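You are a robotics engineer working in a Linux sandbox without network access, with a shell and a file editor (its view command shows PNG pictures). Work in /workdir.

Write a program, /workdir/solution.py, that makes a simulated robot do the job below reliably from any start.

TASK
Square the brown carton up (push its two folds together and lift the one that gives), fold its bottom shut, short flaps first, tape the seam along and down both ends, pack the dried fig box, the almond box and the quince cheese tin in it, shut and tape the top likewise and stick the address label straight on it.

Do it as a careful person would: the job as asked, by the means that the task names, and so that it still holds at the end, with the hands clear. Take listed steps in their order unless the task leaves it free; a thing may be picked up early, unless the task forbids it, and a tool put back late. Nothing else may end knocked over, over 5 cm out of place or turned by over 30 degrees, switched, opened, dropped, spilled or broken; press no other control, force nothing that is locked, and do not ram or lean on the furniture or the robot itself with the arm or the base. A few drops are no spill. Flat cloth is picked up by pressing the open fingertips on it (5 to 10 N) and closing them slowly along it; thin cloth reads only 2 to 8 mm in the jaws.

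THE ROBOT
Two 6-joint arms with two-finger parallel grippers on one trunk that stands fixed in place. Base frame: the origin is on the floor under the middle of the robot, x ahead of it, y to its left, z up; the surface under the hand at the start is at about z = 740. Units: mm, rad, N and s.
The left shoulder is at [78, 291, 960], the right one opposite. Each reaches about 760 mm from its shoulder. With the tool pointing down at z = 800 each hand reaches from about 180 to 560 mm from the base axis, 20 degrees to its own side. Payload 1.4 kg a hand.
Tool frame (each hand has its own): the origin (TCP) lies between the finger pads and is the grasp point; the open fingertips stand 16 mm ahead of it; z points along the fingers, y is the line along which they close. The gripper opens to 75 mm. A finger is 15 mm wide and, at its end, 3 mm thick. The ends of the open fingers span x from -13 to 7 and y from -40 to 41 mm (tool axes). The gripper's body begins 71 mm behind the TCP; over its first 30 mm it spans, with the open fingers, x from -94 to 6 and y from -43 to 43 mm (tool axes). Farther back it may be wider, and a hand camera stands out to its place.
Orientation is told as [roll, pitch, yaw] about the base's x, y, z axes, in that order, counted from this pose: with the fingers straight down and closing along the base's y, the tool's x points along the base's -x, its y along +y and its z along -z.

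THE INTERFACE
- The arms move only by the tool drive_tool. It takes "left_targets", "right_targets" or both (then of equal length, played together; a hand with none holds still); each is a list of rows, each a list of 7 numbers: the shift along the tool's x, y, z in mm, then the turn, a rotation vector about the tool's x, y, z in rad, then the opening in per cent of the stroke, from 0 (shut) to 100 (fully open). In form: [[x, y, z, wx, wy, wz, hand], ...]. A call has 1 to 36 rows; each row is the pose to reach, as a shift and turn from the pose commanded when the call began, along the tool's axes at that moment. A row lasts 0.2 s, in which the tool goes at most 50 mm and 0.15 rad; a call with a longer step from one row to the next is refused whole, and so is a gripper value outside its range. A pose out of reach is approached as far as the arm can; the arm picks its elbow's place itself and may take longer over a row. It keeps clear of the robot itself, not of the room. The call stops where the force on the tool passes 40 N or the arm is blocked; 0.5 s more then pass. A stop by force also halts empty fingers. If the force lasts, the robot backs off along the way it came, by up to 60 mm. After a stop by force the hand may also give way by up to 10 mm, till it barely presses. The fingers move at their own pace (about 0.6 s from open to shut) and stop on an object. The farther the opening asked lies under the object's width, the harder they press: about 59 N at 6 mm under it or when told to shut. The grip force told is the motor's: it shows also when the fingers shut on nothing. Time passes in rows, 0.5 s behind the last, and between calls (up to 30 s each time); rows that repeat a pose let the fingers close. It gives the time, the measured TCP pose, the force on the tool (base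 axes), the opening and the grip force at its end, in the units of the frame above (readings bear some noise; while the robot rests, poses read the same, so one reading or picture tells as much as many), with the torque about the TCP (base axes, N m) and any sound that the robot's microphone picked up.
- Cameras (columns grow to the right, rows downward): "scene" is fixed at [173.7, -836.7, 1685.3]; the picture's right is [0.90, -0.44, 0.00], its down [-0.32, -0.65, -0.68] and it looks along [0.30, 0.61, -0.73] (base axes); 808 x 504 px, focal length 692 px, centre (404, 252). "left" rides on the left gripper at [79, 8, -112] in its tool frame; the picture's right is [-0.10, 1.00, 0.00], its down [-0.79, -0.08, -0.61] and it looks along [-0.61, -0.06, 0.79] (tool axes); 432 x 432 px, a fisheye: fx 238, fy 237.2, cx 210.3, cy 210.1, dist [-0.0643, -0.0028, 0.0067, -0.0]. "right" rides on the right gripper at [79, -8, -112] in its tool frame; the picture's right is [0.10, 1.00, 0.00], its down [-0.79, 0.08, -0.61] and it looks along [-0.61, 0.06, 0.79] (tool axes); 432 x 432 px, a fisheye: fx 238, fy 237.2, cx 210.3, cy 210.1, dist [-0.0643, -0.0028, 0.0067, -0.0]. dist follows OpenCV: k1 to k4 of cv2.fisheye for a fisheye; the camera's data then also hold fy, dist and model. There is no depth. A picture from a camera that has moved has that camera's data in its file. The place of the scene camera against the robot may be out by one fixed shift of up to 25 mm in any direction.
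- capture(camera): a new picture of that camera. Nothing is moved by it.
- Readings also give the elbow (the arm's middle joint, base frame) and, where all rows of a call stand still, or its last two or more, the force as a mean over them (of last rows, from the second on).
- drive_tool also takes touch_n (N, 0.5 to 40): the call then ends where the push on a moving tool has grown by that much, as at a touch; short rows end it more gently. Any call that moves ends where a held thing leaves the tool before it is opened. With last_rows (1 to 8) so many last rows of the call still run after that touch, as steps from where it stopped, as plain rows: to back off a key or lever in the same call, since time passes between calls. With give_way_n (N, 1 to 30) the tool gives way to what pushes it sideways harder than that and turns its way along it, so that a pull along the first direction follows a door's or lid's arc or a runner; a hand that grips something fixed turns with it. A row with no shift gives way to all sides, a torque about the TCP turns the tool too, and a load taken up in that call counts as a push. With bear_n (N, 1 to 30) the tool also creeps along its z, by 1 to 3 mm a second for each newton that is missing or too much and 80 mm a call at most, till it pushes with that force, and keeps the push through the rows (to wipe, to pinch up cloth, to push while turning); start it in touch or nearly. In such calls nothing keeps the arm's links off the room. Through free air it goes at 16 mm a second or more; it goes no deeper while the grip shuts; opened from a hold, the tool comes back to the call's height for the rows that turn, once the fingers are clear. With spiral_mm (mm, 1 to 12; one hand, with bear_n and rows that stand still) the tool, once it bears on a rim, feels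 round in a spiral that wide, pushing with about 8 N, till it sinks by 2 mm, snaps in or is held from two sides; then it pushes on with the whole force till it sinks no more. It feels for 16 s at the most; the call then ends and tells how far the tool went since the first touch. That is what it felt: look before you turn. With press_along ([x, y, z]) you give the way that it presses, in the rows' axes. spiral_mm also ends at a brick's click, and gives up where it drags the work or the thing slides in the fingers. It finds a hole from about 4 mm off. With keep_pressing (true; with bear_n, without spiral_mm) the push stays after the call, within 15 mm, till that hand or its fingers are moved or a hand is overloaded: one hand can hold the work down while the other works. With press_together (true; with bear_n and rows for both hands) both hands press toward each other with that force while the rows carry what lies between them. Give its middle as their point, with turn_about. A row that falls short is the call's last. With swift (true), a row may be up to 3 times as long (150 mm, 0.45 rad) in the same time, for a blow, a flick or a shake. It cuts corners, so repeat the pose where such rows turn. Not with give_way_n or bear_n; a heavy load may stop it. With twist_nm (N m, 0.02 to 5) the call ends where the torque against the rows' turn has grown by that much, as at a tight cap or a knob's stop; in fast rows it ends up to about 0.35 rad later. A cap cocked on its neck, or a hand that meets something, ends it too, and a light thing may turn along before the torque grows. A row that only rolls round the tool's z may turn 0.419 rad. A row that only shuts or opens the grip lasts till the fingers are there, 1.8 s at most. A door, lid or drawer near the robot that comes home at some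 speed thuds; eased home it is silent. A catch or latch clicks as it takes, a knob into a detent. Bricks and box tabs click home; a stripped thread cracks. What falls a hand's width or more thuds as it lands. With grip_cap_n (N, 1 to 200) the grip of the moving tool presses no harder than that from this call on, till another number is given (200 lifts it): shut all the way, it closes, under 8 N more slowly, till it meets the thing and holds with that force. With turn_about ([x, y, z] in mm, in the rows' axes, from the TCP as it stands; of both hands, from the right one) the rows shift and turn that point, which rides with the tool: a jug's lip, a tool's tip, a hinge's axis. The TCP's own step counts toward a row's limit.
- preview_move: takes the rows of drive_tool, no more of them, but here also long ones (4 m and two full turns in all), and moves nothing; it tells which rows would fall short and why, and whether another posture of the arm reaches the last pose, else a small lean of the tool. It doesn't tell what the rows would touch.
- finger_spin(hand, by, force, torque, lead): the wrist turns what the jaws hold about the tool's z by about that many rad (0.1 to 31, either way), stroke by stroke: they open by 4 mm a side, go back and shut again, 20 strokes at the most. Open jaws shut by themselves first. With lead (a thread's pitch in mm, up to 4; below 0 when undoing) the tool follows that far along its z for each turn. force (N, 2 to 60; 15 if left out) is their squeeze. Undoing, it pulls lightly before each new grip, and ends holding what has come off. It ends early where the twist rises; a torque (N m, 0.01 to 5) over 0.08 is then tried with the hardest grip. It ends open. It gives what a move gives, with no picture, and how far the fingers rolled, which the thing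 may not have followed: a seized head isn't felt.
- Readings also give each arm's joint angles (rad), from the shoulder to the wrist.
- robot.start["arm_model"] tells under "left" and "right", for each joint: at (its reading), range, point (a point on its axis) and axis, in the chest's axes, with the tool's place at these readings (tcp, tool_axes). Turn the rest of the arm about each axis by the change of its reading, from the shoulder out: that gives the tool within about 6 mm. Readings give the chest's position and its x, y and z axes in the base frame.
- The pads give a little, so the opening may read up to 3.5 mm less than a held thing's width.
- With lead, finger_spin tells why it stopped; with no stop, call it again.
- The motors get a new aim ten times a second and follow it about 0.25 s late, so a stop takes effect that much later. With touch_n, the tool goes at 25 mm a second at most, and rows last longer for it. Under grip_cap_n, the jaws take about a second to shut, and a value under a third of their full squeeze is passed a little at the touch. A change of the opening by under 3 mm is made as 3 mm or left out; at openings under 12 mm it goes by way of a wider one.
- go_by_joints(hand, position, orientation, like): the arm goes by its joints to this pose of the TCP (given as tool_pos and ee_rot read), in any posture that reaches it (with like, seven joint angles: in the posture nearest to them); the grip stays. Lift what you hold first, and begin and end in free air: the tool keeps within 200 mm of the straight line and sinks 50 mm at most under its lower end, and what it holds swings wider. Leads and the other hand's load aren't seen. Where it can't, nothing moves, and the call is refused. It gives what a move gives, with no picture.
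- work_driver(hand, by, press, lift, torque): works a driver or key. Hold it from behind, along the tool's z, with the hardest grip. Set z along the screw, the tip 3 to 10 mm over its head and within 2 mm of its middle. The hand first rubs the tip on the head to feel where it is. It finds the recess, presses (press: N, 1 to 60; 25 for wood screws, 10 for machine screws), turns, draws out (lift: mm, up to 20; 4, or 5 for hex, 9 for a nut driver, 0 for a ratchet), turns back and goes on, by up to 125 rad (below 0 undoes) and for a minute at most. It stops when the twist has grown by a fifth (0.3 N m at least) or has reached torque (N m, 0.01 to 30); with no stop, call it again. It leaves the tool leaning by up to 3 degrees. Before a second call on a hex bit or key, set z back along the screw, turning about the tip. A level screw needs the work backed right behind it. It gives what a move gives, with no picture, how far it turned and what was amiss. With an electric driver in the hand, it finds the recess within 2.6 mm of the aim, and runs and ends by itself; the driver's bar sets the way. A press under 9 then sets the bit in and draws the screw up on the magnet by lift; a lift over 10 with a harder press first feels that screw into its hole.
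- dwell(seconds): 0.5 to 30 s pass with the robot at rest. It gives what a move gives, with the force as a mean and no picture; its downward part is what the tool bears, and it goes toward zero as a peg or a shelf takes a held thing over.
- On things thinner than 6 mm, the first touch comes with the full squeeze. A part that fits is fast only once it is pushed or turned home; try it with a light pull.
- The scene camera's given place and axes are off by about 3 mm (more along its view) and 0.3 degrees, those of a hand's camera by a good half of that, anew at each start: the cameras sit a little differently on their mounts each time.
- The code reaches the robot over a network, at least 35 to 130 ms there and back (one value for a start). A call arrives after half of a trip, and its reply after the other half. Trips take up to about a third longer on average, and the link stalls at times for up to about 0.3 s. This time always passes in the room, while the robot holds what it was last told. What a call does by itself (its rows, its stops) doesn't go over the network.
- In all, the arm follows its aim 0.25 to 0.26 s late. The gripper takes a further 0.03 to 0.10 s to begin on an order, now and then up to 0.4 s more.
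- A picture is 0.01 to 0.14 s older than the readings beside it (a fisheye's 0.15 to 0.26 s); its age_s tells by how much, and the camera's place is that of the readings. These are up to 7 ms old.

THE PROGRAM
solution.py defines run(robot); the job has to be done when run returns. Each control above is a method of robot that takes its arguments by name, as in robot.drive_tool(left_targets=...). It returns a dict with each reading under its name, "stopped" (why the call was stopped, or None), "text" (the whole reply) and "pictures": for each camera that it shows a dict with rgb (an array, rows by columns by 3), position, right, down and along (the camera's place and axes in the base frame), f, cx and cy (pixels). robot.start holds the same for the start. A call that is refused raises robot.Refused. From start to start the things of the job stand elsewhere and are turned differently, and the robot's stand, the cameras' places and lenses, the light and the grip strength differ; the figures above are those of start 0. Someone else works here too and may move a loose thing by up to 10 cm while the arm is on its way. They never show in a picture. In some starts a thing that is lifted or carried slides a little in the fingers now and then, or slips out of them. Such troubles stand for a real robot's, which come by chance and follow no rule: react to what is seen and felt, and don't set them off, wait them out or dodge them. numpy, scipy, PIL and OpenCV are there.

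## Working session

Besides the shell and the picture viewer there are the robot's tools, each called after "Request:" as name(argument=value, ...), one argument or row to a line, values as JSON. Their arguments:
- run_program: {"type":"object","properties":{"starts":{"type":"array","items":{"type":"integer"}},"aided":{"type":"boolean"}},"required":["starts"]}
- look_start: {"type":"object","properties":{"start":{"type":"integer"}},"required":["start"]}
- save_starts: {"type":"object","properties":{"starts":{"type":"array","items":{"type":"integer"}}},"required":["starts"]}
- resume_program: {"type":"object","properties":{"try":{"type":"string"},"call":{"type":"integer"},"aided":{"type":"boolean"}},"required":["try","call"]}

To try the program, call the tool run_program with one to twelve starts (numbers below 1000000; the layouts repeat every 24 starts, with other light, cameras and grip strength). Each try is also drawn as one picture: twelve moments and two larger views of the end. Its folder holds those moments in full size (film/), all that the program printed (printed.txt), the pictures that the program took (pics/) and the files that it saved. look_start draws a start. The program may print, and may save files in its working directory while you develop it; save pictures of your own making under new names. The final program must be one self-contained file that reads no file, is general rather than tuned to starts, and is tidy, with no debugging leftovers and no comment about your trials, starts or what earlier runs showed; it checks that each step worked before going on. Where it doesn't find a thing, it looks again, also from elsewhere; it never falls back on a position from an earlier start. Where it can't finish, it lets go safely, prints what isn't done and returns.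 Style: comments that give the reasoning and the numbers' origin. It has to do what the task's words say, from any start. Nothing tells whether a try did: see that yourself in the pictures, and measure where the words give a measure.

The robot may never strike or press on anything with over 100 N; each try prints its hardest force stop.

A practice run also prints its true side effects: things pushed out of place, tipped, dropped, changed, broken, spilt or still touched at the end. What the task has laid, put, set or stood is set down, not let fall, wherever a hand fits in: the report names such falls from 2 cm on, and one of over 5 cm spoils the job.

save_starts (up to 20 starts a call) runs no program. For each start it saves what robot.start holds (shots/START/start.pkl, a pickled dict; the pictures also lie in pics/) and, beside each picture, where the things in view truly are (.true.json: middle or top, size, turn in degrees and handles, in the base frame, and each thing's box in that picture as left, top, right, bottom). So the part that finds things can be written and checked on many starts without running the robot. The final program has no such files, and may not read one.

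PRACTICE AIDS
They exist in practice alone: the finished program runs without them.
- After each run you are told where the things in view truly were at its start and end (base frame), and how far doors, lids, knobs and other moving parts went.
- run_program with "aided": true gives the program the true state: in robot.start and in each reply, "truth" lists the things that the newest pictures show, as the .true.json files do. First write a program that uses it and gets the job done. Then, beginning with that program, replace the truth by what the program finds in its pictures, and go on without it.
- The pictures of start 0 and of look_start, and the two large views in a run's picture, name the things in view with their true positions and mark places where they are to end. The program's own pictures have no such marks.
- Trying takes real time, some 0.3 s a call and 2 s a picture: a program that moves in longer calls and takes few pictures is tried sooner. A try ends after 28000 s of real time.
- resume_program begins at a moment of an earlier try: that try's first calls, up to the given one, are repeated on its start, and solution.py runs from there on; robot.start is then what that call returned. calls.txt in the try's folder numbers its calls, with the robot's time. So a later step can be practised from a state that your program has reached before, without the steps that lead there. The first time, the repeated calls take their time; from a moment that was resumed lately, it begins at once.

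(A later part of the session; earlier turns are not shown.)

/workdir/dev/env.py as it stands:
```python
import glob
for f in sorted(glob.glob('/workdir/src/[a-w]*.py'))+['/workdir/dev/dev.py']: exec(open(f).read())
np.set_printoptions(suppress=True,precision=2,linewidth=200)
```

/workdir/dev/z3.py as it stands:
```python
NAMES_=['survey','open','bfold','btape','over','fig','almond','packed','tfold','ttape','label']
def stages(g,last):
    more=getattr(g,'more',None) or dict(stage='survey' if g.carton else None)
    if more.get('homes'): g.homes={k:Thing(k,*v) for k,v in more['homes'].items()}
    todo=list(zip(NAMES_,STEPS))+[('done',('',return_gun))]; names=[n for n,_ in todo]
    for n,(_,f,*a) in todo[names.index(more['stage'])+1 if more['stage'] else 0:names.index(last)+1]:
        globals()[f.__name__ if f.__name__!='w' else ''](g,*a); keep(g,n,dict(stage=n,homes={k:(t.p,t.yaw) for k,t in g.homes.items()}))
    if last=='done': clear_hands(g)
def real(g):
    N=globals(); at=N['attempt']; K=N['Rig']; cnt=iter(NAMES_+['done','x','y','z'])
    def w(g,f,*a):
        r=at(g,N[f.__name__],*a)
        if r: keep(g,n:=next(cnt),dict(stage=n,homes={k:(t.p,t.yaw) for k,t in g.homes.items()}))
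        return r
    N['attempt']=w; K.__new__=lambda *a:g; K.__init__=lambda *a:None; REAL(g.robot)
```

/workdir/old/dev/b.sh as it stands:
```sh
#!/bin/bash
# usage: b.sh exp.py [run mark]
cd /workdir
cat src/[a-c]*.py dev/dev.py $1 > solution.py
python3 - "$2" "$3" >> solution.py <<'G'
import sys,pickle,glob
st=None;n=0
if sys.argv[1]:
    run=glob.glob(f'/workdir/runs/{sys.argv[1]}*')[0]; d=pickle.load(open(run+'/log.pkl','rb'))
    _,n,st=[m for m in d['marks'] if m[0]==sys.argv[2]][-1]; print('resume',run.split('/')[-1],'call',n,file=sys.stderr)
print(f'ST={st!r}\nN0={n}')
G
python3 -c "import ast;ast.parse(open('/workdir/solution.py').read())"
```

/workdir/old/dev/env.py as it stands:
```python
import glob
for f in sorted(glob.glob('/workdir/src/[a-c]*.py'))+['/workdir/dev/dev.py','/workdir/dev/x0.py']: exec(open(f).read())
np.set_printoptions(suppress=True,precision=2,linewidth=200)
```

```bash
cd /workdir && cat dev/b.sh dev/S dev/L; ls dev; ls -d runs/* 2>/dev/null | tail -15; ls
```

```text
#!/bin/bash
# usage: b.sh exp.py|stage [run mark]
cd /workdir
if [ -f "$1" ]; then cat src/[a-w]*.py dev/dev.py dev/z3.py $1 > solution.py; else (cat src/[a-w]*.py dev/dev.py dev/z3.py; echo "def exp(g): real(g) if '$1'=='real' else stages(g,'$1')") > solution.py; fi
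python3 - "$2" "$3" >> solution.py <<'G'
import sys,pickle,glob
st=None;n=0
if sys.argv[1]:
    run=glob.glob(f'/workdir/runs/{sys.argv[1]}' if 'start' in sys.argv[1] else f'/workdir/runs/{sys.argv[1]}*')[0]; d=pickle.load(open(run+'/log.pkl','rb'))
    _,n,st=[m for m in d['marks'] if m[0]==sys.argv[2]][-1]; print('resume',run.split('/')[-1],'call',n,file=sys.stderr)
import os; print(f'ST={st!r}\nN0={n}\nPEEK={os.environ.get("PEEK","").split()}')
G
python3 -c "import ast;ast.parse(open('/workdir/solution.py').read())"
#!/usr/bin/env python3
# S run : one summary per start
import sys,glob,re
for f in sorted(glob.glob(f'/workdir/runs/{sys.argv[1]}*/log.txt'),key=lambda f:int(re.search(r'start(\d+)',f).group(1))):
    step=''; out=[]; mark=''; n=''; lab=''
    for l in open(f):
        s=l.strip(); m=re.match(r'([a-z_]+) .*t=\d+ #(\d+)',s)
        if m: step=m.group(1)+(' '+s.split()[2][:6] if m.group(1) in('take','crease','overbend') else ''); n=m.group(2)
        k=re.search(r'\[#(\d+)',s); n=k.group(1) if k else n
        if s.startswith('== mark'): mark=s.split()[2]
        elif s.startswith('!!RETRY'): out.append(f"{step}#{n}: "+re.sub(r'stopped in |; the commanded.*|the ','',s[8:])[:48])
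        elif s.startswith(('Stopped','Not done')) or 'Error' in s: out.append(s[:70].upper())
        elif s.startswith('>>') and 'snap' not in s and 'rip' not in s and not('overbend' in step and 'left the tool' in s): 
            t=f"{step}{s.split()[1]}: "+re.sub(r'the |heard : ','',s.split(' ',3)[3])[:44]
            if not out or out[-1].split(':')[1][:20]!=t.split(':')[1][:20]: out.append(t)
        elif '] label (' in s or '] label None' in s: lab=s.split('true')[1].replace('array','').replace('np.float64','')
        elif s.startswith('END'): end=s[4:]
    tapes=sum(l.strip().startswith('lay_tape') for l in open(f))
    print(f.split('/')[-2].split('_')[1][5:],mark,end,'tapes',tapes,re.sub(r'[ ()]+',' ',lab),*['\n    '+o for o in out[:int(sys.argv[2]) if sys.argv[2:] else 9]])
#!/bin/bash
# L run [from-pattern] : compact log
f=/workdir/runs/$1/log.txt
awk -v p="${2:-survey}" '$0~p{s=1} s' $f | grep -vE '^ *choose . (1.00|-125|-333)|^shift_open' | sed -E 's/ tilt 90//; s/ +/ /g; s/ LOW.*//; s/\[ /[/g' | cut -c1-${3:-150}
B
L
S
b.sh
base.py
cal6.py
calfit.py
calls.py
col.py
common.py
dev.py
dry.py
e1.py
e2.py
e3.py
e4.py
e5.py
e6.py
e7.py
e8.py
ed.py
env.py
errfit.py
fake.py
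gfit.py
gfit2.py
gfit3.py
gp.py
guard.py
guard2.py
hb.py
lag.py
lay.py
lay2.py
layouts.py
lb.py
mk.sh
mk24.py
mksurveys.py
ov.py
ovl.py
pick_survey.py
pk.py
pk2.py
places.py
places2.py
r1.py
rig2.py
s1.py
s2.py
s3.py
s4.py
s5.py
s6.py
search_tape.py
sheet.py
shift6
surveys.pkl
t1.py
t2.py
tp.py
v1.py
v2.py
v3.py
v4.py
v5.py
v6.py
v7.py
v8.py
vis.py
x0.py
x1.py
x2.py
x3.py
x4.py
x5.py
x6.py
x7.py
x8.py
y1.py
y2.py
y3.py
y4.py
y5.py
y6.py
y7.py
y8.py
y9.py
z1.py
z2.py
z3.py
z4.py
runs/077_start0
runs/078_start0
runs/079_start0
runs/080_start10
runs/080_start11
runs/080_start12
runs/080_start13
runs/080_start15
runs/080_start16
runs/080_start17
runs/080_start18
runs/080_start19
runs/080_start2
runs/080_start20
runs/080_start8
dev
old
pics
runs
shots
solution.py
src
start0
v
```

```bash
cd /workdir && dev/S 080; cat dev/dev.py dev/z3.py; cat dev/vis.py
```

```text
2 over t=556 calls 261 cpu 25 tapes 0  
    STOPPED: THE LEFT ARM CANNOT REACH [415.  -2. 999.]. 
    NOT DONE: FOLD ITS BOTTOM SHUT; TAPE THE BOTTOM; TURN THE CARTON OVER;
8 x t=1677 calls 745 cpu 79 tapes 2  [ 3.8, -29.6, 0.3] , -0.5  
    take tin#65: tin is not in right hand 
    take tin#75: tin keeps being moved 
    crease left#529: left flap does not fold
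10 fig t=980 calls 438 cpu 52 tapes 1  
    crease left#196: left flap does not fold 
    put#368: row 25 (right hand): held thing left tool 
    STOPPED: THE CARTON WAS NOT FOUND AGAIN. 
    STOPPED: THE GUN WAS NOT FOUND. 
    NOT DONE: TURN THE CARTON OVER; PACK THE FIG BOX; PACK THE ALMOND BOX;
11 label t=1595 calls 664 cpu 81 tapes 1  
    overbend left#563: left flap does not stay down 
    overbend left#583: left flap does not stay down 
    overbend left#603: left flap does not stay down 
    overbend left#623: left flap does not stay down 
    overbend left#643: left flap does not stay down 
    STOPPED: THE LEFT FLAP DOES NOT STAY DOWN. 
    NOT DONE: FOLD THE TOP SHUT; TAPE THE TOP; STICK THE LABEL ON
12 x t=1977 calls 858 cpu 97 tapes 3  [ 2.7, -30.8, 0.4] , -0.8  
    crease left#194: left flap does not fold 
    overbend left#570: left flap does not stay down
13 btape t=467 calls 250 cpu 22 tapes 0  
    square#146: right hand out of reach, approached as far a 
    square#141: row 3 (row 3: arm would meet robot's body; short 
    square#166: right hand out of reach, approached as far a 
    square#161: row 2 (row 2: arm would meet robot's body; short 
    square#186: right hand out of reach, approached as far a 
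    square#181: row 2 (row 2: arm would meet robot's body; short 
    square#206: right hand out of reach, approached as far a 
    square#201: row 2 (row 2: arm would meet robot's body; short 
    square#226: right hand out of reach, approached as far a
15 x t=2009 calls 863 cpu 92 tapes 3  [ 4.7, -32. , 0.4] , 1.5  
    take fig#431: fig keeps being moved
16 x t=1754 calls 755 cpu 82 tapes 2  [ 3.3, -29.5, 0.3] , -0.7  
    put#68: row 10 (right hand): held thing left tool 
    take tin#76: tin keeps being moved
17 x t=1782 calls 806 cpu 82 tapes 2  [ 1.9, -30.8, 0.4] , -0.3  
    take fig#443: fig is not in left hand 
    search#457: fig keeps being moved
18 x t=1754 calls 765 cpu 83 tapes 2  [ 5.7, -30.9, 0.3] , -0.4  
    take tin#65: tin is not in right hand 
    take tin#75: tin keeps being moved
19 x t=1742 calls 750 cpu 78 tapes 2  [ 10.3, -33.7, 0.4] , -0.9 
20 x t=1736 calls 749 cpu 82 tapes 2  [ 4.9, -31. , 0.3] , 0.1 


# ================= dev only
import pickle, contextlib, time as _time
CAL6={'left': {'off': [0.003, 0.01336, -0.00106, 0.05125, 0.0129, -0.01617], 'base': [13.87, 1.57, 0.2], 'eye': [-0.78425, 0.1867, -1.87198, -0.00441, -0.00619, 0.00025]}, 'right': {'off': [0.01306, 0.00241, -0.00057, -0.0752, 0.02708, 0.02859], 'base': [-16.36, -1.68, 5.19], 'eye': [-0.72112, 0.49226, 0.93442, -0.00329, -0.0062, 0.00042]}}
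KNOWN={'arm_model','stopped','text','time','chest position','chest axes','pictures','truth','taken','stops so far'}
LOG=dict(log=[],pics=[],marks=[])
def things(t):
    if isinstance(t,dict): t=t.get('things',t)
    return {x['name']:x for x in t or []}
OCREASE={'front':55.5,'back':55.5,'left':52.,'right':52.}; OWALLS=('front','left','back','right'); OEND={'bottom':-1,'top':1}
class OldCarton:
    """Frame: x from the bottom to the top, y along the front wall toward the left wall, z from front to back.

    The origin is where the middle will be once it is square, fixed to the front wall.
    """

    def __init__(self, p, R, skew=np.pi / 2, flaps=None):
        self.p, self.R, self.skew = p, R, skew
        self.flaps = dict(flaps or {(e, w): 0.0 for e in OEND for w in OWALLS})

    def copy(self, **change):
        twin = OldCarton(self.p, self.R, self.skew, self.flaps)
        twin.__dict__.update(change)
        return twin

    def place(self, x, y, z):
        return self.p + self.R @ vec(x, y, z)

    def wall(self, name):
        """Middle, direction along it, outward normal and length of a wall, in the base frame."""
        rise = vec(0, -np.cos(self.skew), np.sin(self.skew))
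        a, b = vec(0, LONG / 2, -SHORT / 2), vec(0, -LONG / 2, -SHORT / 2)
        start, end = {'front': (b, a), 'left': (a, a + rise * SHORT), 'back': (a + rise * SHORT, b + rise * SHORT),
                      'right': (b + rise * SHORT, b)}[name]
        along = unit(end - start)
        out = np.cross(along, X)
        return self.p + self.R @ ((start + end + out * BOARD) / 2), self.R @ along, self.R @ out, norm(end - start)

    def hinge(self, end, name):
        """Middle of a flap's crease, the flap's direction when open, and the wall's outward normal."""
        middle, _, out, _ = self.wall(name)
        up = self.R[:, 0] * OEND[end]
        return middle + up * OCREASE[name], up, out

    def on_flap(self, end, name, angle, radius, lift=0.0):
        """A point at this radius from the crease, `lift` off the flap's outer face, with the flap at this angle."""
        crease, up, out = self.hinge(end, name)
        c, s = np.cos(angle), np.sin(angle)
        return crease + (up * c - out * s) * radius + (out * c + up * s) * (lift + BOARD / 2)

    def panels(self):
        """The twelve boards as boxes: first axis away from the carton's middle, second along the wall."""
        boxes = {}
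        for name in OWALLS:
            middle, along, out, length = self.wall(name)
            boxes[name] = Box(middle, np.column_stack([self.R[:, 0], along, out]), (2 * OCREASE[name], length, BOARD))
            for end in OEND:
                crease, up, _ = self.hinge(end, name)
                c, s = np.cos(self.flaps[end, name]), np.sin(self.flaps[end, name])
                R = np.column_stack([up * c - out * s, along, out * c + up * s])
                boxes[end, name] = Box(crease + R[:, 0] * FLAP / 2, R, (FLAP, length - 6, BOARD))
        return boxes

    def boxes(self):
        return list(self.panels().values())

def old_carton(T):
    c=OldCarton(np.zeros(3),np.eye(3)); c.known=set()
    for w in ('right','left','back'):
        t=T.get(f'brown carton {w} wall')
        if t: c.skew=(180-t['now'] if w=='back' else t['now'])*DEG
    A=[];B=[]
    for e in OEND:
        for w in OWALLS:
            t=T.get(f'brown carton {w} {e} flap')
            if t:
                c.known.add((e,w)); c.flaps[e,w]=t['now']*DEG; A+=[c.hinge(e,w)[0],c.panels()[e,w].centre]; B+=[t['pivot'],t['centre']]
    for w in OWALLS[1:]:
        t=T.get(f'brown carton {w} wall')
        if t: A.append(c.wall(w)[0]); B.append(t['centre'])
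    if len(A)<4: return None
    A=np.array(A);B=np.array(B,float); r,_=Rotation.align_vectors(B-B.mean(0),A-A.mean(0)); c.R=r.as_matrix(); c.p=B.mean(0)-c.R@A.mean(0)
    return c
def true_carton(T,like=None):
    "new-frame carton; labelled as near to `like` as can be"
    o=old_carton(T or {})
    if o is None: return None
    L=like.R if like else (np.eye(3) if abs(o.R[2,0])>.7 else Ry(-np.pi/2))
    Rs=[np.column_stack([np.cross(o.R[:,1]*sy,o.R[:,0]*sz),o.R[:,1]*sy,o.R[:,0]*sz]) for sy in(1,-1) for sz in(1,-1)]
    R=max(Rs,key=lambda R:np.trace(L.T@R)); f,b=o.wall('front')[0],o.wall('back')[0]; d=R.T@(b-f); d*=np.sign(d[0])
    c=Carton((f+b)/2,R,np.arctan2(d[0]-BOARD,-d[1]),like.flaps if like else None); c.known=set()
    for w in WALLS:
        ow=min(OWALLS,key=lambda k:norm(o.wall(k)[0]-c.wall(w)[0]))
        for e in (UP,LOW):
            oe='top' if (o.R[:,0]@R[:,2])*e>0 else 'bottom'
            if (oe,ow) in o.known: c.flaps[e,w]=o.flaps[oe,ow]; c.known.add((e,w))
    known=c.known; del c.known; true_carton.known=known
    return c
def tell(c,known=None,low=True):
    if c is None: return '-'
    f=lambda e:' '.join(f"{w[0]}{c.flaps[e,w]/DEG:.0f}" if known is None or (e,w) in known else w[0]+'?' for w in WALLS)
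    tilt=np.arccos(np.clip(c.R[2,2],-1,1))/DEG
    return f"c={np.round(c.p).astype(int)} yaw {c.yaw/DEG:.1f} skew {c.skew/DEG:.0f}"+(f" tilt {tilt:.0f}" if tilt>1.5 else '')+f" UP {f(UP)}"+(f" LOW {f(LOW)}" if low else '')
def brief(t,like=None):
    c=true_carton(things(t),like); return tell(c,true_carton.known if c else None)
NAMES={'fig':'dried fig box','almond':'almond box','tin':'quince cheese tin','label':'address label','gun':'red tape gun','leaflet':'leaflet'}
def gun_truth(T):
    t=T['red tape gun']; R=Rz(t['yaw']*DEG); return vec(*t['centre'])+R@vec(36.5,10.5,0),R
def truepose(T,n):
    t=T.get(NAMES[n])
    if not t: return None
    if n=='gun': p,R=gun_truth(T); return p,heading(R[:,0])
    a=t['yaw']*DEG+(SQUARE if n in('label','leaflet') else 0); p=vec(*t['centre'])
    if n=='leaflet': p=p-level(a)*96.5; p[2]=741
    return p,a
class Spy:
    """wraps the robot: logs every call"""
    def __init__(s,robot): s.robot=robot; s.start=robot.start; s.Refused=robot.Refused; s.n=0; s.truth={}; s.t=0
    def __getattr__(s,name):
        def call(**kw):
            r=getattr(s.robot,name)(**kw); s.n+=1; s.t=r.get('time',s.t)
            LOG['log'].append(dict(name=name,n=s.n,r={k:v for k,v in r.items() if k not in('pictures','truth','text')},kw={k:v for k,v in kw.items() if 'targets' not in k}))
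            for k in r:
                if (k not in KNOWN and not k.startswith(('left','right','stopped'))) or 'short' in k or 'out of reach' in k:
                    if r[k] not in('rip','rip, rip'): print(f'   >> #{s.n} t={s.t:.0f}',k,':',str(r[k])[:160])
            if r.get('stopped'): print(f'   STOP #{s.n}',r['stopped'][:110])
            if name=='capture': s.truth=things(r.get('truth'))
            return r
        return call
G=dict(gauge=np.zeros(3),depth=0,rig=None,quiet=False)
def show(g,h,tag=''):
    p,R=g.at(h); a=g.arm[h]; c,Q=a.aim; s=a.spot
    print(f"   {tag:8s} {h[0]} spot {np.round(p+R@s)} err {np.round(p+R@s-c-Q@s,1)} {np.round(rotvec(R@Q.T)/DEG,1)} w {g.opening(h)}")
def keep(g,name,more=None):
    st=pickle.dumps(dict(arm={h:g.arm[h].__dict__ for h in HANDS},c=g.carton and g.carton.__dict__,table=g.table.__dict__,
        things={k:(b.p,b.yaw) if isinstance(b,Thing) else b.__dict__ for k,b in g.things.items()},more=more,gauge=G['gauge'],extra={k:getattr(g,k) for k in getattr(g,'KEEP',())}))
    LOG['marks'].append((name,g.robot.n,st)); print(f'== mark {name} call {g.robot.n} t={g.reply["time"]:.0f} cpu {_time.process_time():.0f}')
def _box(d): return Box(d['centre'],d['R'],d['half']*2)
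def restore(robot,st):
    if not st: G['rig']=Rig(robot); return G['rig']
    g=Rig.__new__(Rig); g.touched=set(); g.homes={}; g.robot,g.reply,g.rng,g.arm=robot,robot.start,np.random.default_rng(0),{h:Arm(h) for h in HANDS}
    for h in HANDS: g.arm[h].__dict__.update(st['arm'][h])
    g.carton=Carton(**st['c']); g.table=_box(st['table']); g.more=st['more']; G['gauge']=st['gauge']; g.__dict__.update(st['extra'])
    g.things={k:_box(v) if isinstance(v,dict) else Thing(k,*v) for k,v in st['things'].items()}; G['rig']=g
    return g
def _fmt(a):
    if isinstance(a,Thing): return f'{a.name}@{np.round(a.p[:2]).astype(int)}{a.yaw/DEG:.0f}'
    if isinstance(a,Carton): return f'carton@{np.round(a.p[:2]).astype(int)}'
    if isinstance(a,(list,tuple)): return '('+' '.join(map(_fmt,a))+')' if len(a)<7 else '..'
    if isinstance(a,np.ndarray): return str(np.round(a).astype(int)) if a.ndim==1 else 'R'
    if isinstance(a,float): return f'{a/DEG:.0f}d' if abs(a)<3.3 else f'{a:.0f}'
    return str(a) if isinstance(a,(str,int,np.integer)) else '.'
def hooks():
    N=globals()
    def patch(name,make): N[name]=make(N[name])
    def traced(f):
        @wraps(f)
        def w(g,*a,**k):
            print(f"{'  '*G['depth']}{f.__name__} {' '.join(map(_fmt,a))} t={g.robot.t:.0f} #{g.robot.n}"); G['depth']+=1
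            try: return f(g,*a,**k)
            finally: G['depth']-=1
        return w
    for n in TRACED:
        if n in N: patch(n,traced)
    def _snap(f):
        def w(g,h,*a):
            p=f(g,h,*a); A=g.arm[h]
            LOG['pics'].append(dict(n=g.robot.n,cam=h,data={k:v for k,v in p.data.items() if k!='rgb'},arm=pickle.loads(pickle.dumps(A.__dict__)),reading=p.reading,free=np.packbits(p.free),
                truth=list(g.robot.truth.values()),prior=g.carton and dict(g.carton.__dict__),at={k:g.at(k) for k in HANDS},things={k:(b.p,b.yaw) for k,b in g.things.items() if isinstance(b,Thing)})); return p
        return w
    def _in(f):
        def w(p,c,*a):
            fit=f(p,c,*a); g=G['rig']; t=true_carton(g.robot.truth,fit.carton if fit else c); kn=true_carton.known if t else None
            txt=f'     [#{g.robot.n} {p.hand[0]}] '+(f'{tell(fit.carton,None,False)} m{fit.matched:.0f} s{fit.share:.2f}' if fit else 'NO FIT')
            if t and fit:
                k=fit.carton; txt+=f" | err {np.round(k.p-t.p-G['gauge']).astype(int)} {np.round(rotvec(k.R@t.R.T)/DEG,1)} sk{(k.skew-t.skew)/DEG:.0f} "+' '.join(f'{(k.flaps[UP,w]-t.flaps[UP,w])/DEG:.0f}' if (UP,w) in kn else '?' for w in WALLS)
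            elif t: txt+=' | true '+tell(t,kn)
            print(txt); return fit
        return w
    def _look(f):
        def w(g,h):
            T=set(g.touched)-{"lid"}; k=f(g,h); t=true_carton(g.robot.truth,k)
            if T and t: print('      =>',' '.join(f"{x} {k.flaps[UP,x]/DEG:.0f} (true {t.flaps[UP,x]/DEG:.0f})" for x in T))
            return k
        return w
    def _label(f):
        def w(p,P,R,*a):
            r=f(p,P,R,*a); g=G['rig']; t=g.robot.truth.get('address label'); tc=true_carton(g.robot.truth,g.carton)
            print(f'     [#{g.robot.n}] label',r and (np.round(r[0]-P,1),round((r[1]-heading(R[:,0]))/DEG,1)),'true',t and tc and (np.round(seam(tc)[1]@(vec(*t['centre'])-seam(tc)[0]),1),round(wrap((t['yaw']+90)*DEG-label_place(tc)[1],np.pi)/DEG,1))); return r
        return w
    if not DRY: patch('label_in',_label)
    def _locate(f):
        def w(P,n,*a):
            r=f(P,n,*a); g=G['rig']; t=truepose(g.robot.truth,n)
            if len(P)==1 or not r: print(f'     [#{g.robot.n}]',_fmt(r) if r else n+' NONE',*(['err',np.round(r.p-t[0]-G['gauge'],1),round(wrap(r.yaw-t[1],np.pi)/DEG*(n!='tin'),1)] if r and t else []))
            return r
        return w
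    def _survey(f):
        @wraps(f)
        def w(g):
            f(g); T={}
            for p in LOG['pics']: T.update(things(p['truth']))
            t=true_carton(T,g.carton)
            if t: G['gauge']=(g.carton.p-t.p)*vec(1,1,0)
            print('   gauge',np.round(G['gauge']),'carton',_fmt(g.carton),round(g.carton.yaw/DEG),'table x>%.0f y %.0f..%.0f'%(g.table.centre[0]-g.table.half[0],g.table.centre[1]-g.table.half[1],g.table.centre[1]+g.table.half[1]),' '.join(map(_fmt,g.things.values())))
        return w
    def _choose(f):
        def w(g,h,*a,**k):
            r=f(g,h,*a,**k)
            if r[0]<.95 or not G['quiet']: print(f"{'  '*G['depth']} choose {h[0]} {r[0]:.2f} {_fmt(r[1])}")
            return r
        return w
    def _recover(f):
        def w(g):
            import sys; print('  !!RETRY',str(sys.exc_info()[1])[:120]); f(g)
        return w
    if not DRY: patch('snap',_snap); patch('carton_in',_in); patch('carton_near',_in); patch('locate',_locate); patch('look',_look); patch('survey',_survey)
    def _go(f):
        def w(g,*a,**k):
            import sys
            f(g,*a,**k); fr=sys._getframe(1)
            while fr.f_code.co_name in('move','shift','roll','grip_flap','leave_flap','w'): fr=fr.f_back
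            if fr.f_code.co_name in PEEK and not DRY:
                g.robot.capture(camera='scene'); t=true_carton(g.robot.truth,g.carton); s=''
                for h in HANDS:
                    if k.get(h) is not None:
                        s+=f' {h[0]} miss {np.round(g.miss(h),1)} {np.round(rotvec(g.at(h)[1]@g.arm[h].aim[1].T)/DEG).astype(int)} w{g.opening(h):.0f}'
                        if t: s+=f" rel {np.round(Rz(-t.yaw)@(g.point(h,g.arm[h].spot)-G['gauge']-t.p),1)}"
                print(f'      .{fr.f_lineno} #{g.robot.n}',tell(t,true_carton.known if t else None,False),'|'+s)
        return w
    Rig.go=_go(Rig.go)
    def _play(f):
        def w(g,rows):
            import sys
            f(g,rows); fr=sys._getframe(1); who=[]
            while fr and len(who)<5: who.append(fr.f_code.co_name); fr=fr.f_back
            for h in rows:
                a=g.arm[h]; LOG.setdefault('plays',[]).append(dict(n=g.robot.n,h=h,who=who,sent=ik(h,*a.sent)[0],read=ik(h,*g.read(h))[0],sense=a.sense.copy(),trim=a.trim.copy(),push=a.push.copy(),load=a.load,miss=g.miss(h),width=a.width))
        return w
    Rig.play=_play(Rig.play)
    patch('recover',_recover); Rig.choose=_choose(Rig.choose)
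TRACED='tear_off pull_out survey park_gun set_aside take put drag taped square stand_up shift_open crease overbend bend_long hold_shut hold_beside tape lay_tape tumble pack lay_label press_label return_gun search'.split()
DRY=False
REAL=run
def run(robot):
    np.set_printoptions(suppress=True,precision=2,linewidth=200); cv2.setNumThreads(1)
    spy=Spy(robot); spy.n=N0; hooks()
    with open('log.txt','w') as f, contextlib.redirect_stdout(f):
        try: exp(restore(spy,pickle.loads(ST) if ST else None))
        except Exception:
            import traceback; print(''.join(traceback.format_exc().splitlines(True)[-7:]))
        finally: print(f'END t={spy.t:.0f} calls {spy.n} cpu {_time.process_time():.0f}'); pickle.dump(LOG,open('log.pkl','wb'))
NAMES_=['survey','open','bfold','btape','over','fig','almond','packed','tfold','ttape','label']
def stages(g,last):
    more=getattr(g,'more',None) or dict(stage='survey' if g.carton else None)
    if more.get('homes'): g.homes={k:Thing(k,*v) for k,v in more['homes'].items()}
    todo=list(zip(NAMES_,STEPS))+[('done',('',return_gun))]; names=[n for n,_ in todo]
    for n,(_,f,*a) in todo[names.index(more['stage'])+1 if more['stage'] else 0:names.index(last)+1]:
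        globals()[f.__name__ if f.__name__!='w' else ''](g,*a); keep(g,n,dict(stage=n,homes={k:(t.p,t.yaw) for k,t in g.homes.items()}))
    if last=='done': clear_hands(g)
def real(g):
    N=globals(); at=N['attempt']; K=N['Rig']; cnt=iter(NAMES_+['done','x','y','z'])
    def w(g,f,*a):
        r=at(g,N[f.__name__],*a)
        if r: keep(g,n:=next(cnt),dict(stage=n,homes={k:(t.p,t.yaw) for k,t in g.homes.items()}))
        return r
    N['attempt']=w; K.__new__=lambda *a:g; K.__init__=lambda *a:None; REAL(g.robot)
exec(open('/workdir/dev/env.py').read())
import sys,time
from PIL import Image
cv2.setNumThreads(1)
def load(run):
    f=glob.glob(f'/workdir/runs/{run}*/log.pkl')[0] if 'start' not in run else f'/workdir/runs/{run}/log.pkl'
    d=pickle.load(open(f,'rb'))
    F=[x for x in sorted(glob.glob(f[:-8]+'/pics/*.png'),key=lambda x:int(x.split('/')[-1].split('_')[0])) if 'scene' not in x and '/000_' not in x]
    if len(F)!=len(d['pics']): print('pics',len(F),len(d['pics']))
    for p,x in zip(d['pics'][::-1],F[::-1]): p['file']=x
    d['at']={p['n']:p for p in d['pics']}
    return d
def rgb(p):
    if 'rgb' in p: return p['rgb']
    return np.array(Image.open(p['file']).convert('RGB'))
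def picture(p,arms=None):
    h=p['cam']; a=arms[h] if arms else Arm(h)
    if 'rgb' not in p:
        a.__dict__.update(p['arm']); pic=Picture(dict(p['data'],rgb=rgb(p)),a,p['reading'],(np.zeros((1,3)),np.zeros(1))); pic.free=np.unpackbits(p['free']).reshape(432,432)>0; return pic
    B=[]
    for k in HANDS:
        c,r=arm_balls(k,p['q'][k],p['gap'][k]); B.append((c+p['at'][k][0]-fk(k,p['q'][k])[0],r))
    a.shift=p['at'][h][0]-fk(h,p['q'][h])[0]; P,R=p['at'][h]; a.fixing=(p['position']-P)@R,R.T@camera_axes(p)
    return Picture(p,a,p['q'][h],(np.vstack([b[0] for b in B]),np.concatenate([b[1] for b in B])))
def alltruth(d):
    T={}
    for p in ([d['start']] if 'start' in d else [])+d['pics'][:14]: T.update(things(p['truth']))
    return T
def draw(pic,shapes,colour='brown',k=2,text='',edges=False):
    im=cv2.resize(pic.data['rgb'],None,fx=k,fy=k,interpolation=cv2.INTER_CUBIC)
    f=cv2.resize(pic.free.astype(np.uint8),None,fx=k,fy=k,interpolation=0); im[(f==0),2]=np.clip(im[(f==0),2].astype(int)+50,0,255)
    px=lambda u:(int((u[0]+.5)*k),int((u[1]+.5)*k))
    if edges:
        for u in pic.edges(colour)[0][1:]: im[min(px(u)[1],432*k-1),min(px(u)[0],432*k-1)]=(0,255,255)
    for s in shapes:
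        col=colour
        if isinstance(s[0],str): col,s=s
        P,T,S=s; v=visible(pic,col,P,T,S); uv,n,w=pic.trace(P[v],T[v]); m=pic.misses(col,uv,n)[1]
        for u,mm in zip(uv,m): cv2.circle(im,px(u),1,(0,255,0) if mm<1.5 else (255,0,0),-1)
    cv2.putText(im,text,(4,18),0,.6,(255,255,0),2); return im
def sheet(ims,cols):
    rows=[np.hstack(ims[i:i+cols]) for i in range(0,len(ims),cols)]; W=max(r.shape[1] for r in rows)
    Image.fromarray(np.vstack([np.pad(r,((0,0),(0,W-r.shape[1]),(0,0))) for r in rows])).save('/workdir/v/s.png')

def clear_of(balls, boxes): return min([float((b.distance(balls[0]) - balls[1]).min()) for b in boxes], default=1e3)
```

```bash
cd /workdir && dev/L 080_start10 'lay_tape' 170 | head -90; ls runs/080_start10 runs/080_start10/film
```

```text
 lay_tape . t=740 #330
 hold_beside (([446 178 993] R . [0 1 -5]) ([444 210 981] R . [0 0 0]) ([445 197 926] R . [0 -4 0]) ([443 223 926] R . [0 0 0])) t=788 #349
 choose l 0.58 (-10 -21d -18d 30d)
 tear_off . t=812 #361
 >> #367 t=829 heard : snap
put right gun@[415 -590]35 t=830 #368
 STOP #369 stopped in row 25 (right hand): the held thing left the tool; the commanded pose is now the measured one
 !!RETRY stopped in row 25 (right hand): the held thing left the tool; the commanded pose is now the measured one
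 [#374 r] c=[446 -96 870] yaw 2.4 skew 88 UP n90 l90 f90 r90 m141 s0.61 | err [-1 1 -2] [-0.1 0.1 0.2] sk0 -0 -4 -0 -4
 [#374 r] NO FIT | true c=[448 -99 871] yaw 2.2 skew 88 UP n90 l94 f90 r94
taped t=845 #374
 [#377 r] c=[446 -96 870] yaw 2.5 skew 88 UP n90 l90 f90 r90 m148 s0.62 | err [0 1 -1] [0. 0.3 0.3] sk0 -0 -4 -0 -4
== mark btape call 386 t=865 cpu 42
tumble t=865 #386
 choose r 0.99 ((-15 35d 45d))
 choose r 0.99 ((-40 35d 45d))
 choose r 0.99 ((-65 35d 45d))
 choose r 0.99 ((-15 35d 45d))
 [#393 r] c=[444 -97 870] yaw 3.7 skew 88 UP n90 l90 f90 r90 m110 s0.84 | err [-3 0 -2] [-0.3 0.4 1.5] sk0 -0 -4 -0 -4
 [#406 r] NO FIT | true c=[532 -36 853] yaw -3.2 skew 88 UP n90 l93 f90 r?
 [#411 r] NO FIT | true c=[532 -36 853] yaw -3.2 skew 88 UP n90 l93 f90 r93
 [#416 r] NO FIT | true c=[532 -36 853] yaw -3.2 skew 88 UP n? l93 f90 r93
Stopped: the carton was not found again.
== mark over call 419 t=946 cpu 50
return_gun t=946 #419
 take right gun ([-95 -28 -6] R) t=946 #419
 [#422] gun NONE
 search right gun [562 -469 768] t=950 #422
 [#426] gun NONE
 [#429] gun NONE
 [#432] gun NONE
 [#436] gun NONE
Stopped: the gun was not found.
== mark fig call 438 t=980 cpu 52
Not done: turn the carton over; pack the fig box; pack the almond box; pack the tin; fold the top shut; tape the top; stick the label on; put the tape gun back
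END t=980 calls 438 cpu 52
runs/080_start10:
calls.txt
film
film.png
log.pkl
log.txt
pics
printed.txt
solution.py

runs/080_start10/film:
00_0s.png
01_41s.png
02_72s.png
03_111s.png
04_159s.png
05_206s.png
06_316s.png
07_398s.png
08_567s.png
09_778s.png
10_865s.png
11_980s.png
```

View /workdir/runs/080_start10/film.png

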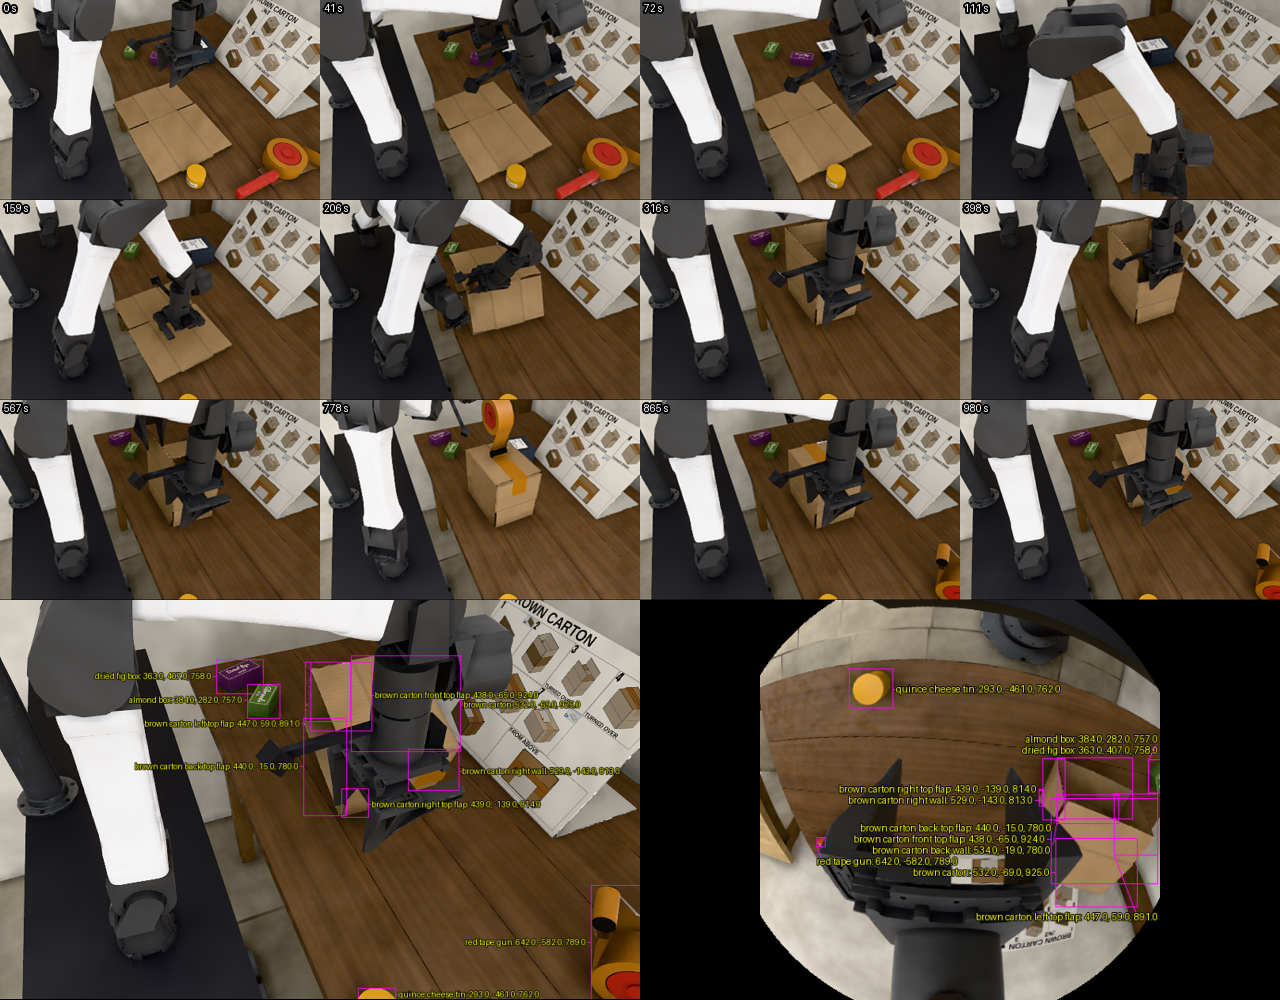

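```bash
cd /workdir && cat dev/calls.py; python3 dev/calls.py 080_start10 right 360 374; python3 dev/calls.py 080_start10 right 386 404;  python3 dev/calls.py 080_start10 left 386 404
```

```text
import pickle,sys,numpy as np
run,h,a,b=sys.argv[1],sys.argv[2],int(sys.argv[3]),int(sys.argv[4]); d=pickle.load(open(f'/workdir/runs/{run}/log.pkl','rb')); P={(p['n'],p['h']):p for p in d.get('plays',[])}
for e in d['log']:
    if a<=e['n']<=b and e['name']!='capture':
        r=e['r']; p=P.get((e['n'],h)); f=lambda v:np.round(v).astype(int)
        print(e['n'],[w for w in p['who'] if w not in('w','go','move','tries')][:1] if p else '-',f(r[h+'_tool_pos']),f(np.degrees(r[h+'_ee_rot'])),'F',f(r[h+'_wrist_force']),'w',r[h+'_grip_width'],'miss',f(p['miss']) if p else '',r.get('heard') or '')
360 ['roll'] [450 200 955] [-91  -5  98] F [ 1  8 -7] w 21.8 miss [ 3  3 -6] rip
361 ['roll'] [448 200 928] [-91  -5  98] F [ 2  8 -4] w 21.8 miss [ 3  4 -6] rip
362 ['roll'] [441 218 929] [-91  -5  98] F [ 2  2 -6] w 21.8 miss [-2  0 -6] 
363 - [441 218 929] [-91  -5  98] F [-1 -4 -3] w 21.8 miss  
364 - [441 218 929] [-91  -5  98] F [ 0 -4 -5] w 21.8 miss  
365 ['roll'] [ 447  117 1054] [-100  -54  104] F [ 1  3 -6] w 21.8 miss [ 2  2 -8] 
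366 ['roll'] [ 440  151 1095] [-101  -55  104] F [ 1  0 -5] w 21.8 miss [ 1  2 -4] 
367 ['roll'] [ 440  162 1144] [-100  -55  104] F [-2 -2 -7] w 21.8 miss [ 0  3 -6] snap
368 ['roll'] [ 440  164 1173] [-100  -55  104] F [-1 -3 -7] w 21.8 miss [ 0  4 -6] 
369 - [ 596 -526  964] [ 16 -43 -72] F [2 0 1] w 0.0 miss  
370 - [ 596 -526  963] [ 16 -43 -72] F [ 1  0 -1] w 0.0 miss  
371 - [ 372 -281 1003] [ 28  62 -83] F [ 3 -5  0] w 0.0 miss  
372 ['travel'] [ 366 -278 1010] [ 27  66 -85] F [ 3 -3 -1] w 74.9 miss [-2  2  0] 
373 - [ 366 -278 1010] [ 27  66 -85] F [ 2 -2  0] w 74.9 miss  
387 - [ 313 -330  986] [0 0 0] F [ 1 -1 -2] w 74.9 miss  
388 - [ 313 -330  986] [0 0 0] F [ 1 -1 -2] w 74.9 miss  
389 - [ 313 -330  986] [0 0 0] F [ 0  0 -1] w 74.9 miss  
390 - [ 427 -266  897] [-62 -54 120] F [0 1 3] w 0.0 miss  
391 ['travel'] [ 412 -255  910] [-76 -44 138] F [1 0 2] w 0.0 miss [-1  0 -3] 
392 ['settle'] [ 412 -254  911] [-77 -44 139] F [0 0 0] w 0.0 miss [-1  0 -1] 
394 ['tumble'] [ 411 -231  911] [-77 -44 140] F [-1 -1  3] w 0.0 miss [-1  1  0] 
395 ['tumble'] [ 413 -223  912] [-77 -44 139] F [ 0 -2  2] w 0.0 miss [ 2 -1  0] 
396 ['tumble'] [ 412 -222  912] [-77 -44 140] F [ 1 -7  1] w 0.0 miss [ 1 -1  0] 
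397 ['tumble'] [ 394 -141  950] [-71 -65 128] F [ 0 -7 -3] w 0.0 miss [1 0 9] 
398 ['tumble'] [ 465 -136  945] [ -1 -82  56] F [-3 -5  2] w 0.0 miss [-2  2  3] 
399 ['tumble'] [ 514 -136  914] [ 68 -66 -14] F [-3 -5  2] w 0.0 miss [-1  3  3] 
400 ['tumble'] [ 529 -145  888] [ 83 -50 -31] F [-2 -7  6] w 0.0 miss [15 -7 33] 
401 ['tumble'] [ 530 -146  885] [ 83 -50 -31] F [ 0 -8  5] w 0.0 miss [15 -8 31] 
402 ['tumble'] [ 528 -149  874] [ 80 -48 -29] F [ 0 -2  2] w 0.0 miss [13 -8 19] 
403 ['tumble'] [ 519 -172  866] [ 78 -46 -27] F [0 1 0] w 0.0 miss [ 4 -1 10] 
404 ['travel'] [ 427 -200  974] [ 55  37 -36] F [ 3 -1 -1] w 74.9 miss [-1 -1 -1] 
387 - [419  71 876] [-58 -33  -9] F [ 4  0 -4] w 0.0 miss  
388 ['travel'] [403  56 917] [  78  -42 -150] F [ 4 -2 -4] w 0.0 miss [2 0 0] 
389 ['settle'] [401  56 919] [  78  -42 -151] F [ 3  0 -2] w 0.0 miss [1 0 2] 
390 - [401  56 919] [  78  -42 -151] F [ 2 -1 -2] w 0.0 miss  
391 - [401  56 919] [  78  -42 -151] F [ 2 -2 -2] w 0.0 miss  
392 - [401  56 919] [  78  -42 -151] F [ 2 -1 -1] w 0.0 miss  
394 ['tumble'] [397  30 917] [  78  -42 -150] F [-1  2  2] w 0.0 miss [ 1 -1  0] 
395 ['tumble'] [398  24 914] [  78  -42 -150] F [-2  3  1] w 0.0 miss [ 1  2 -2] 
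396 ['tumble'] [397  22 915] [  78  -42 -150] F [-2  9  0] w 0.0 miss [ 0  1 -1] 
397 ['tumble'] [396 104 947] [  71  -63 -144] F [ 0  5 -3] w 0.0 miss [1 0 2] 
398 ['tumble'] [467 109 942] [ 16 -81 -88] F [-5  5  0] w 0.0 miss [-2  0 -2] 
399 ['tumble'] [517 109 923] [-67 -70  -4] F [-4  4  2] w 0.0 miss [-1  0  9] 
400 ['tumble'] [510 102 874] [-80 -49   8] F [-4  3  4] w 0.0 miss [-7 -8 17] 
401 ['tumble'] [511 102 872] [-80 -49   8] F [-2  3  3] w 0.0 miss [-6 -7 15] 
402 ['tumble'] [515 113 864] [-78 -48   9] F [-3  0  2] w 0.0 miss [-2  1  7] 
403 ['tumble'] [518 145 860] [-78 -48  10] F [ 1 -2 -1] w 0.0 miss [1 2 3] 
404 - [518 145 860] [-78 -48  10] F [ 1 -1 -2] w 0.0 miss  
```

```bash
cd /workdir && for f in runs/*/log.txt; do awk -v F=$f '/^ *(put|take|pack|tape|lay_tape|tear_off|lay_label|stand_up|shift_open|overbend|bend_long|crease|square|drag|tumble) /{s=$0} /left the tool/ && /STOP/ && s!~/overbend/ {print F, s, $0}' $f; done | sed -E 's/ +/ /g; s/runs.//; s/.log.txt//; s/; the commanded.*//' | cut -c1-170; cat runs/080_start10/printed.txt | head; ls runs/080_start10/pics | tail -12
```

```text
007_start6 drag t=7 r at [ 420. -154. 770.] err [12.5 -4.1 12.1] [ 0.1 -2.5 -0.6] F [ 6.5 -0.5 4.9] w 74.8 STOP stopped in row 12 (right hand): the held thing left the to
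044_start6 STOP #290 stopped in row 1 (left hand): the held thing left the tool
055_start6 STOP #326 stopped in row 4 (right hand): the held thing left the tool
061_start7 take right gun ([-95 -28 -6] R) t=75 #47 STOP #54 stopped in row 6 (right hand): the held thing left the tool
071_start14 put right gun@[ 418 -586]35 t=93 #54 STOP #55 stopped in row 6 (right hand): the held thing left the tool
074_start5 put left fig@[440 235]170 t=1022 #456 STOP #457 stopped in row 4 (left hand): the held thing left the tool
080_start10 put right gun@[ 415 -590]35 t=830 #368 STOP #369 stopped in row 25 (right hand): the held thing left the tool
080_start16 put right tin@[ 290 -410]154 t=117 #68 STOP #69 stopped in row 10 (right hand): the held thing left the tool
467_right.json
467_right.png
473_right.json
473_right.png
477_right.json
477_right.png
481_right.json
481_right.png
484_right.json
484_right.png
488_right.json
488_right.png
```

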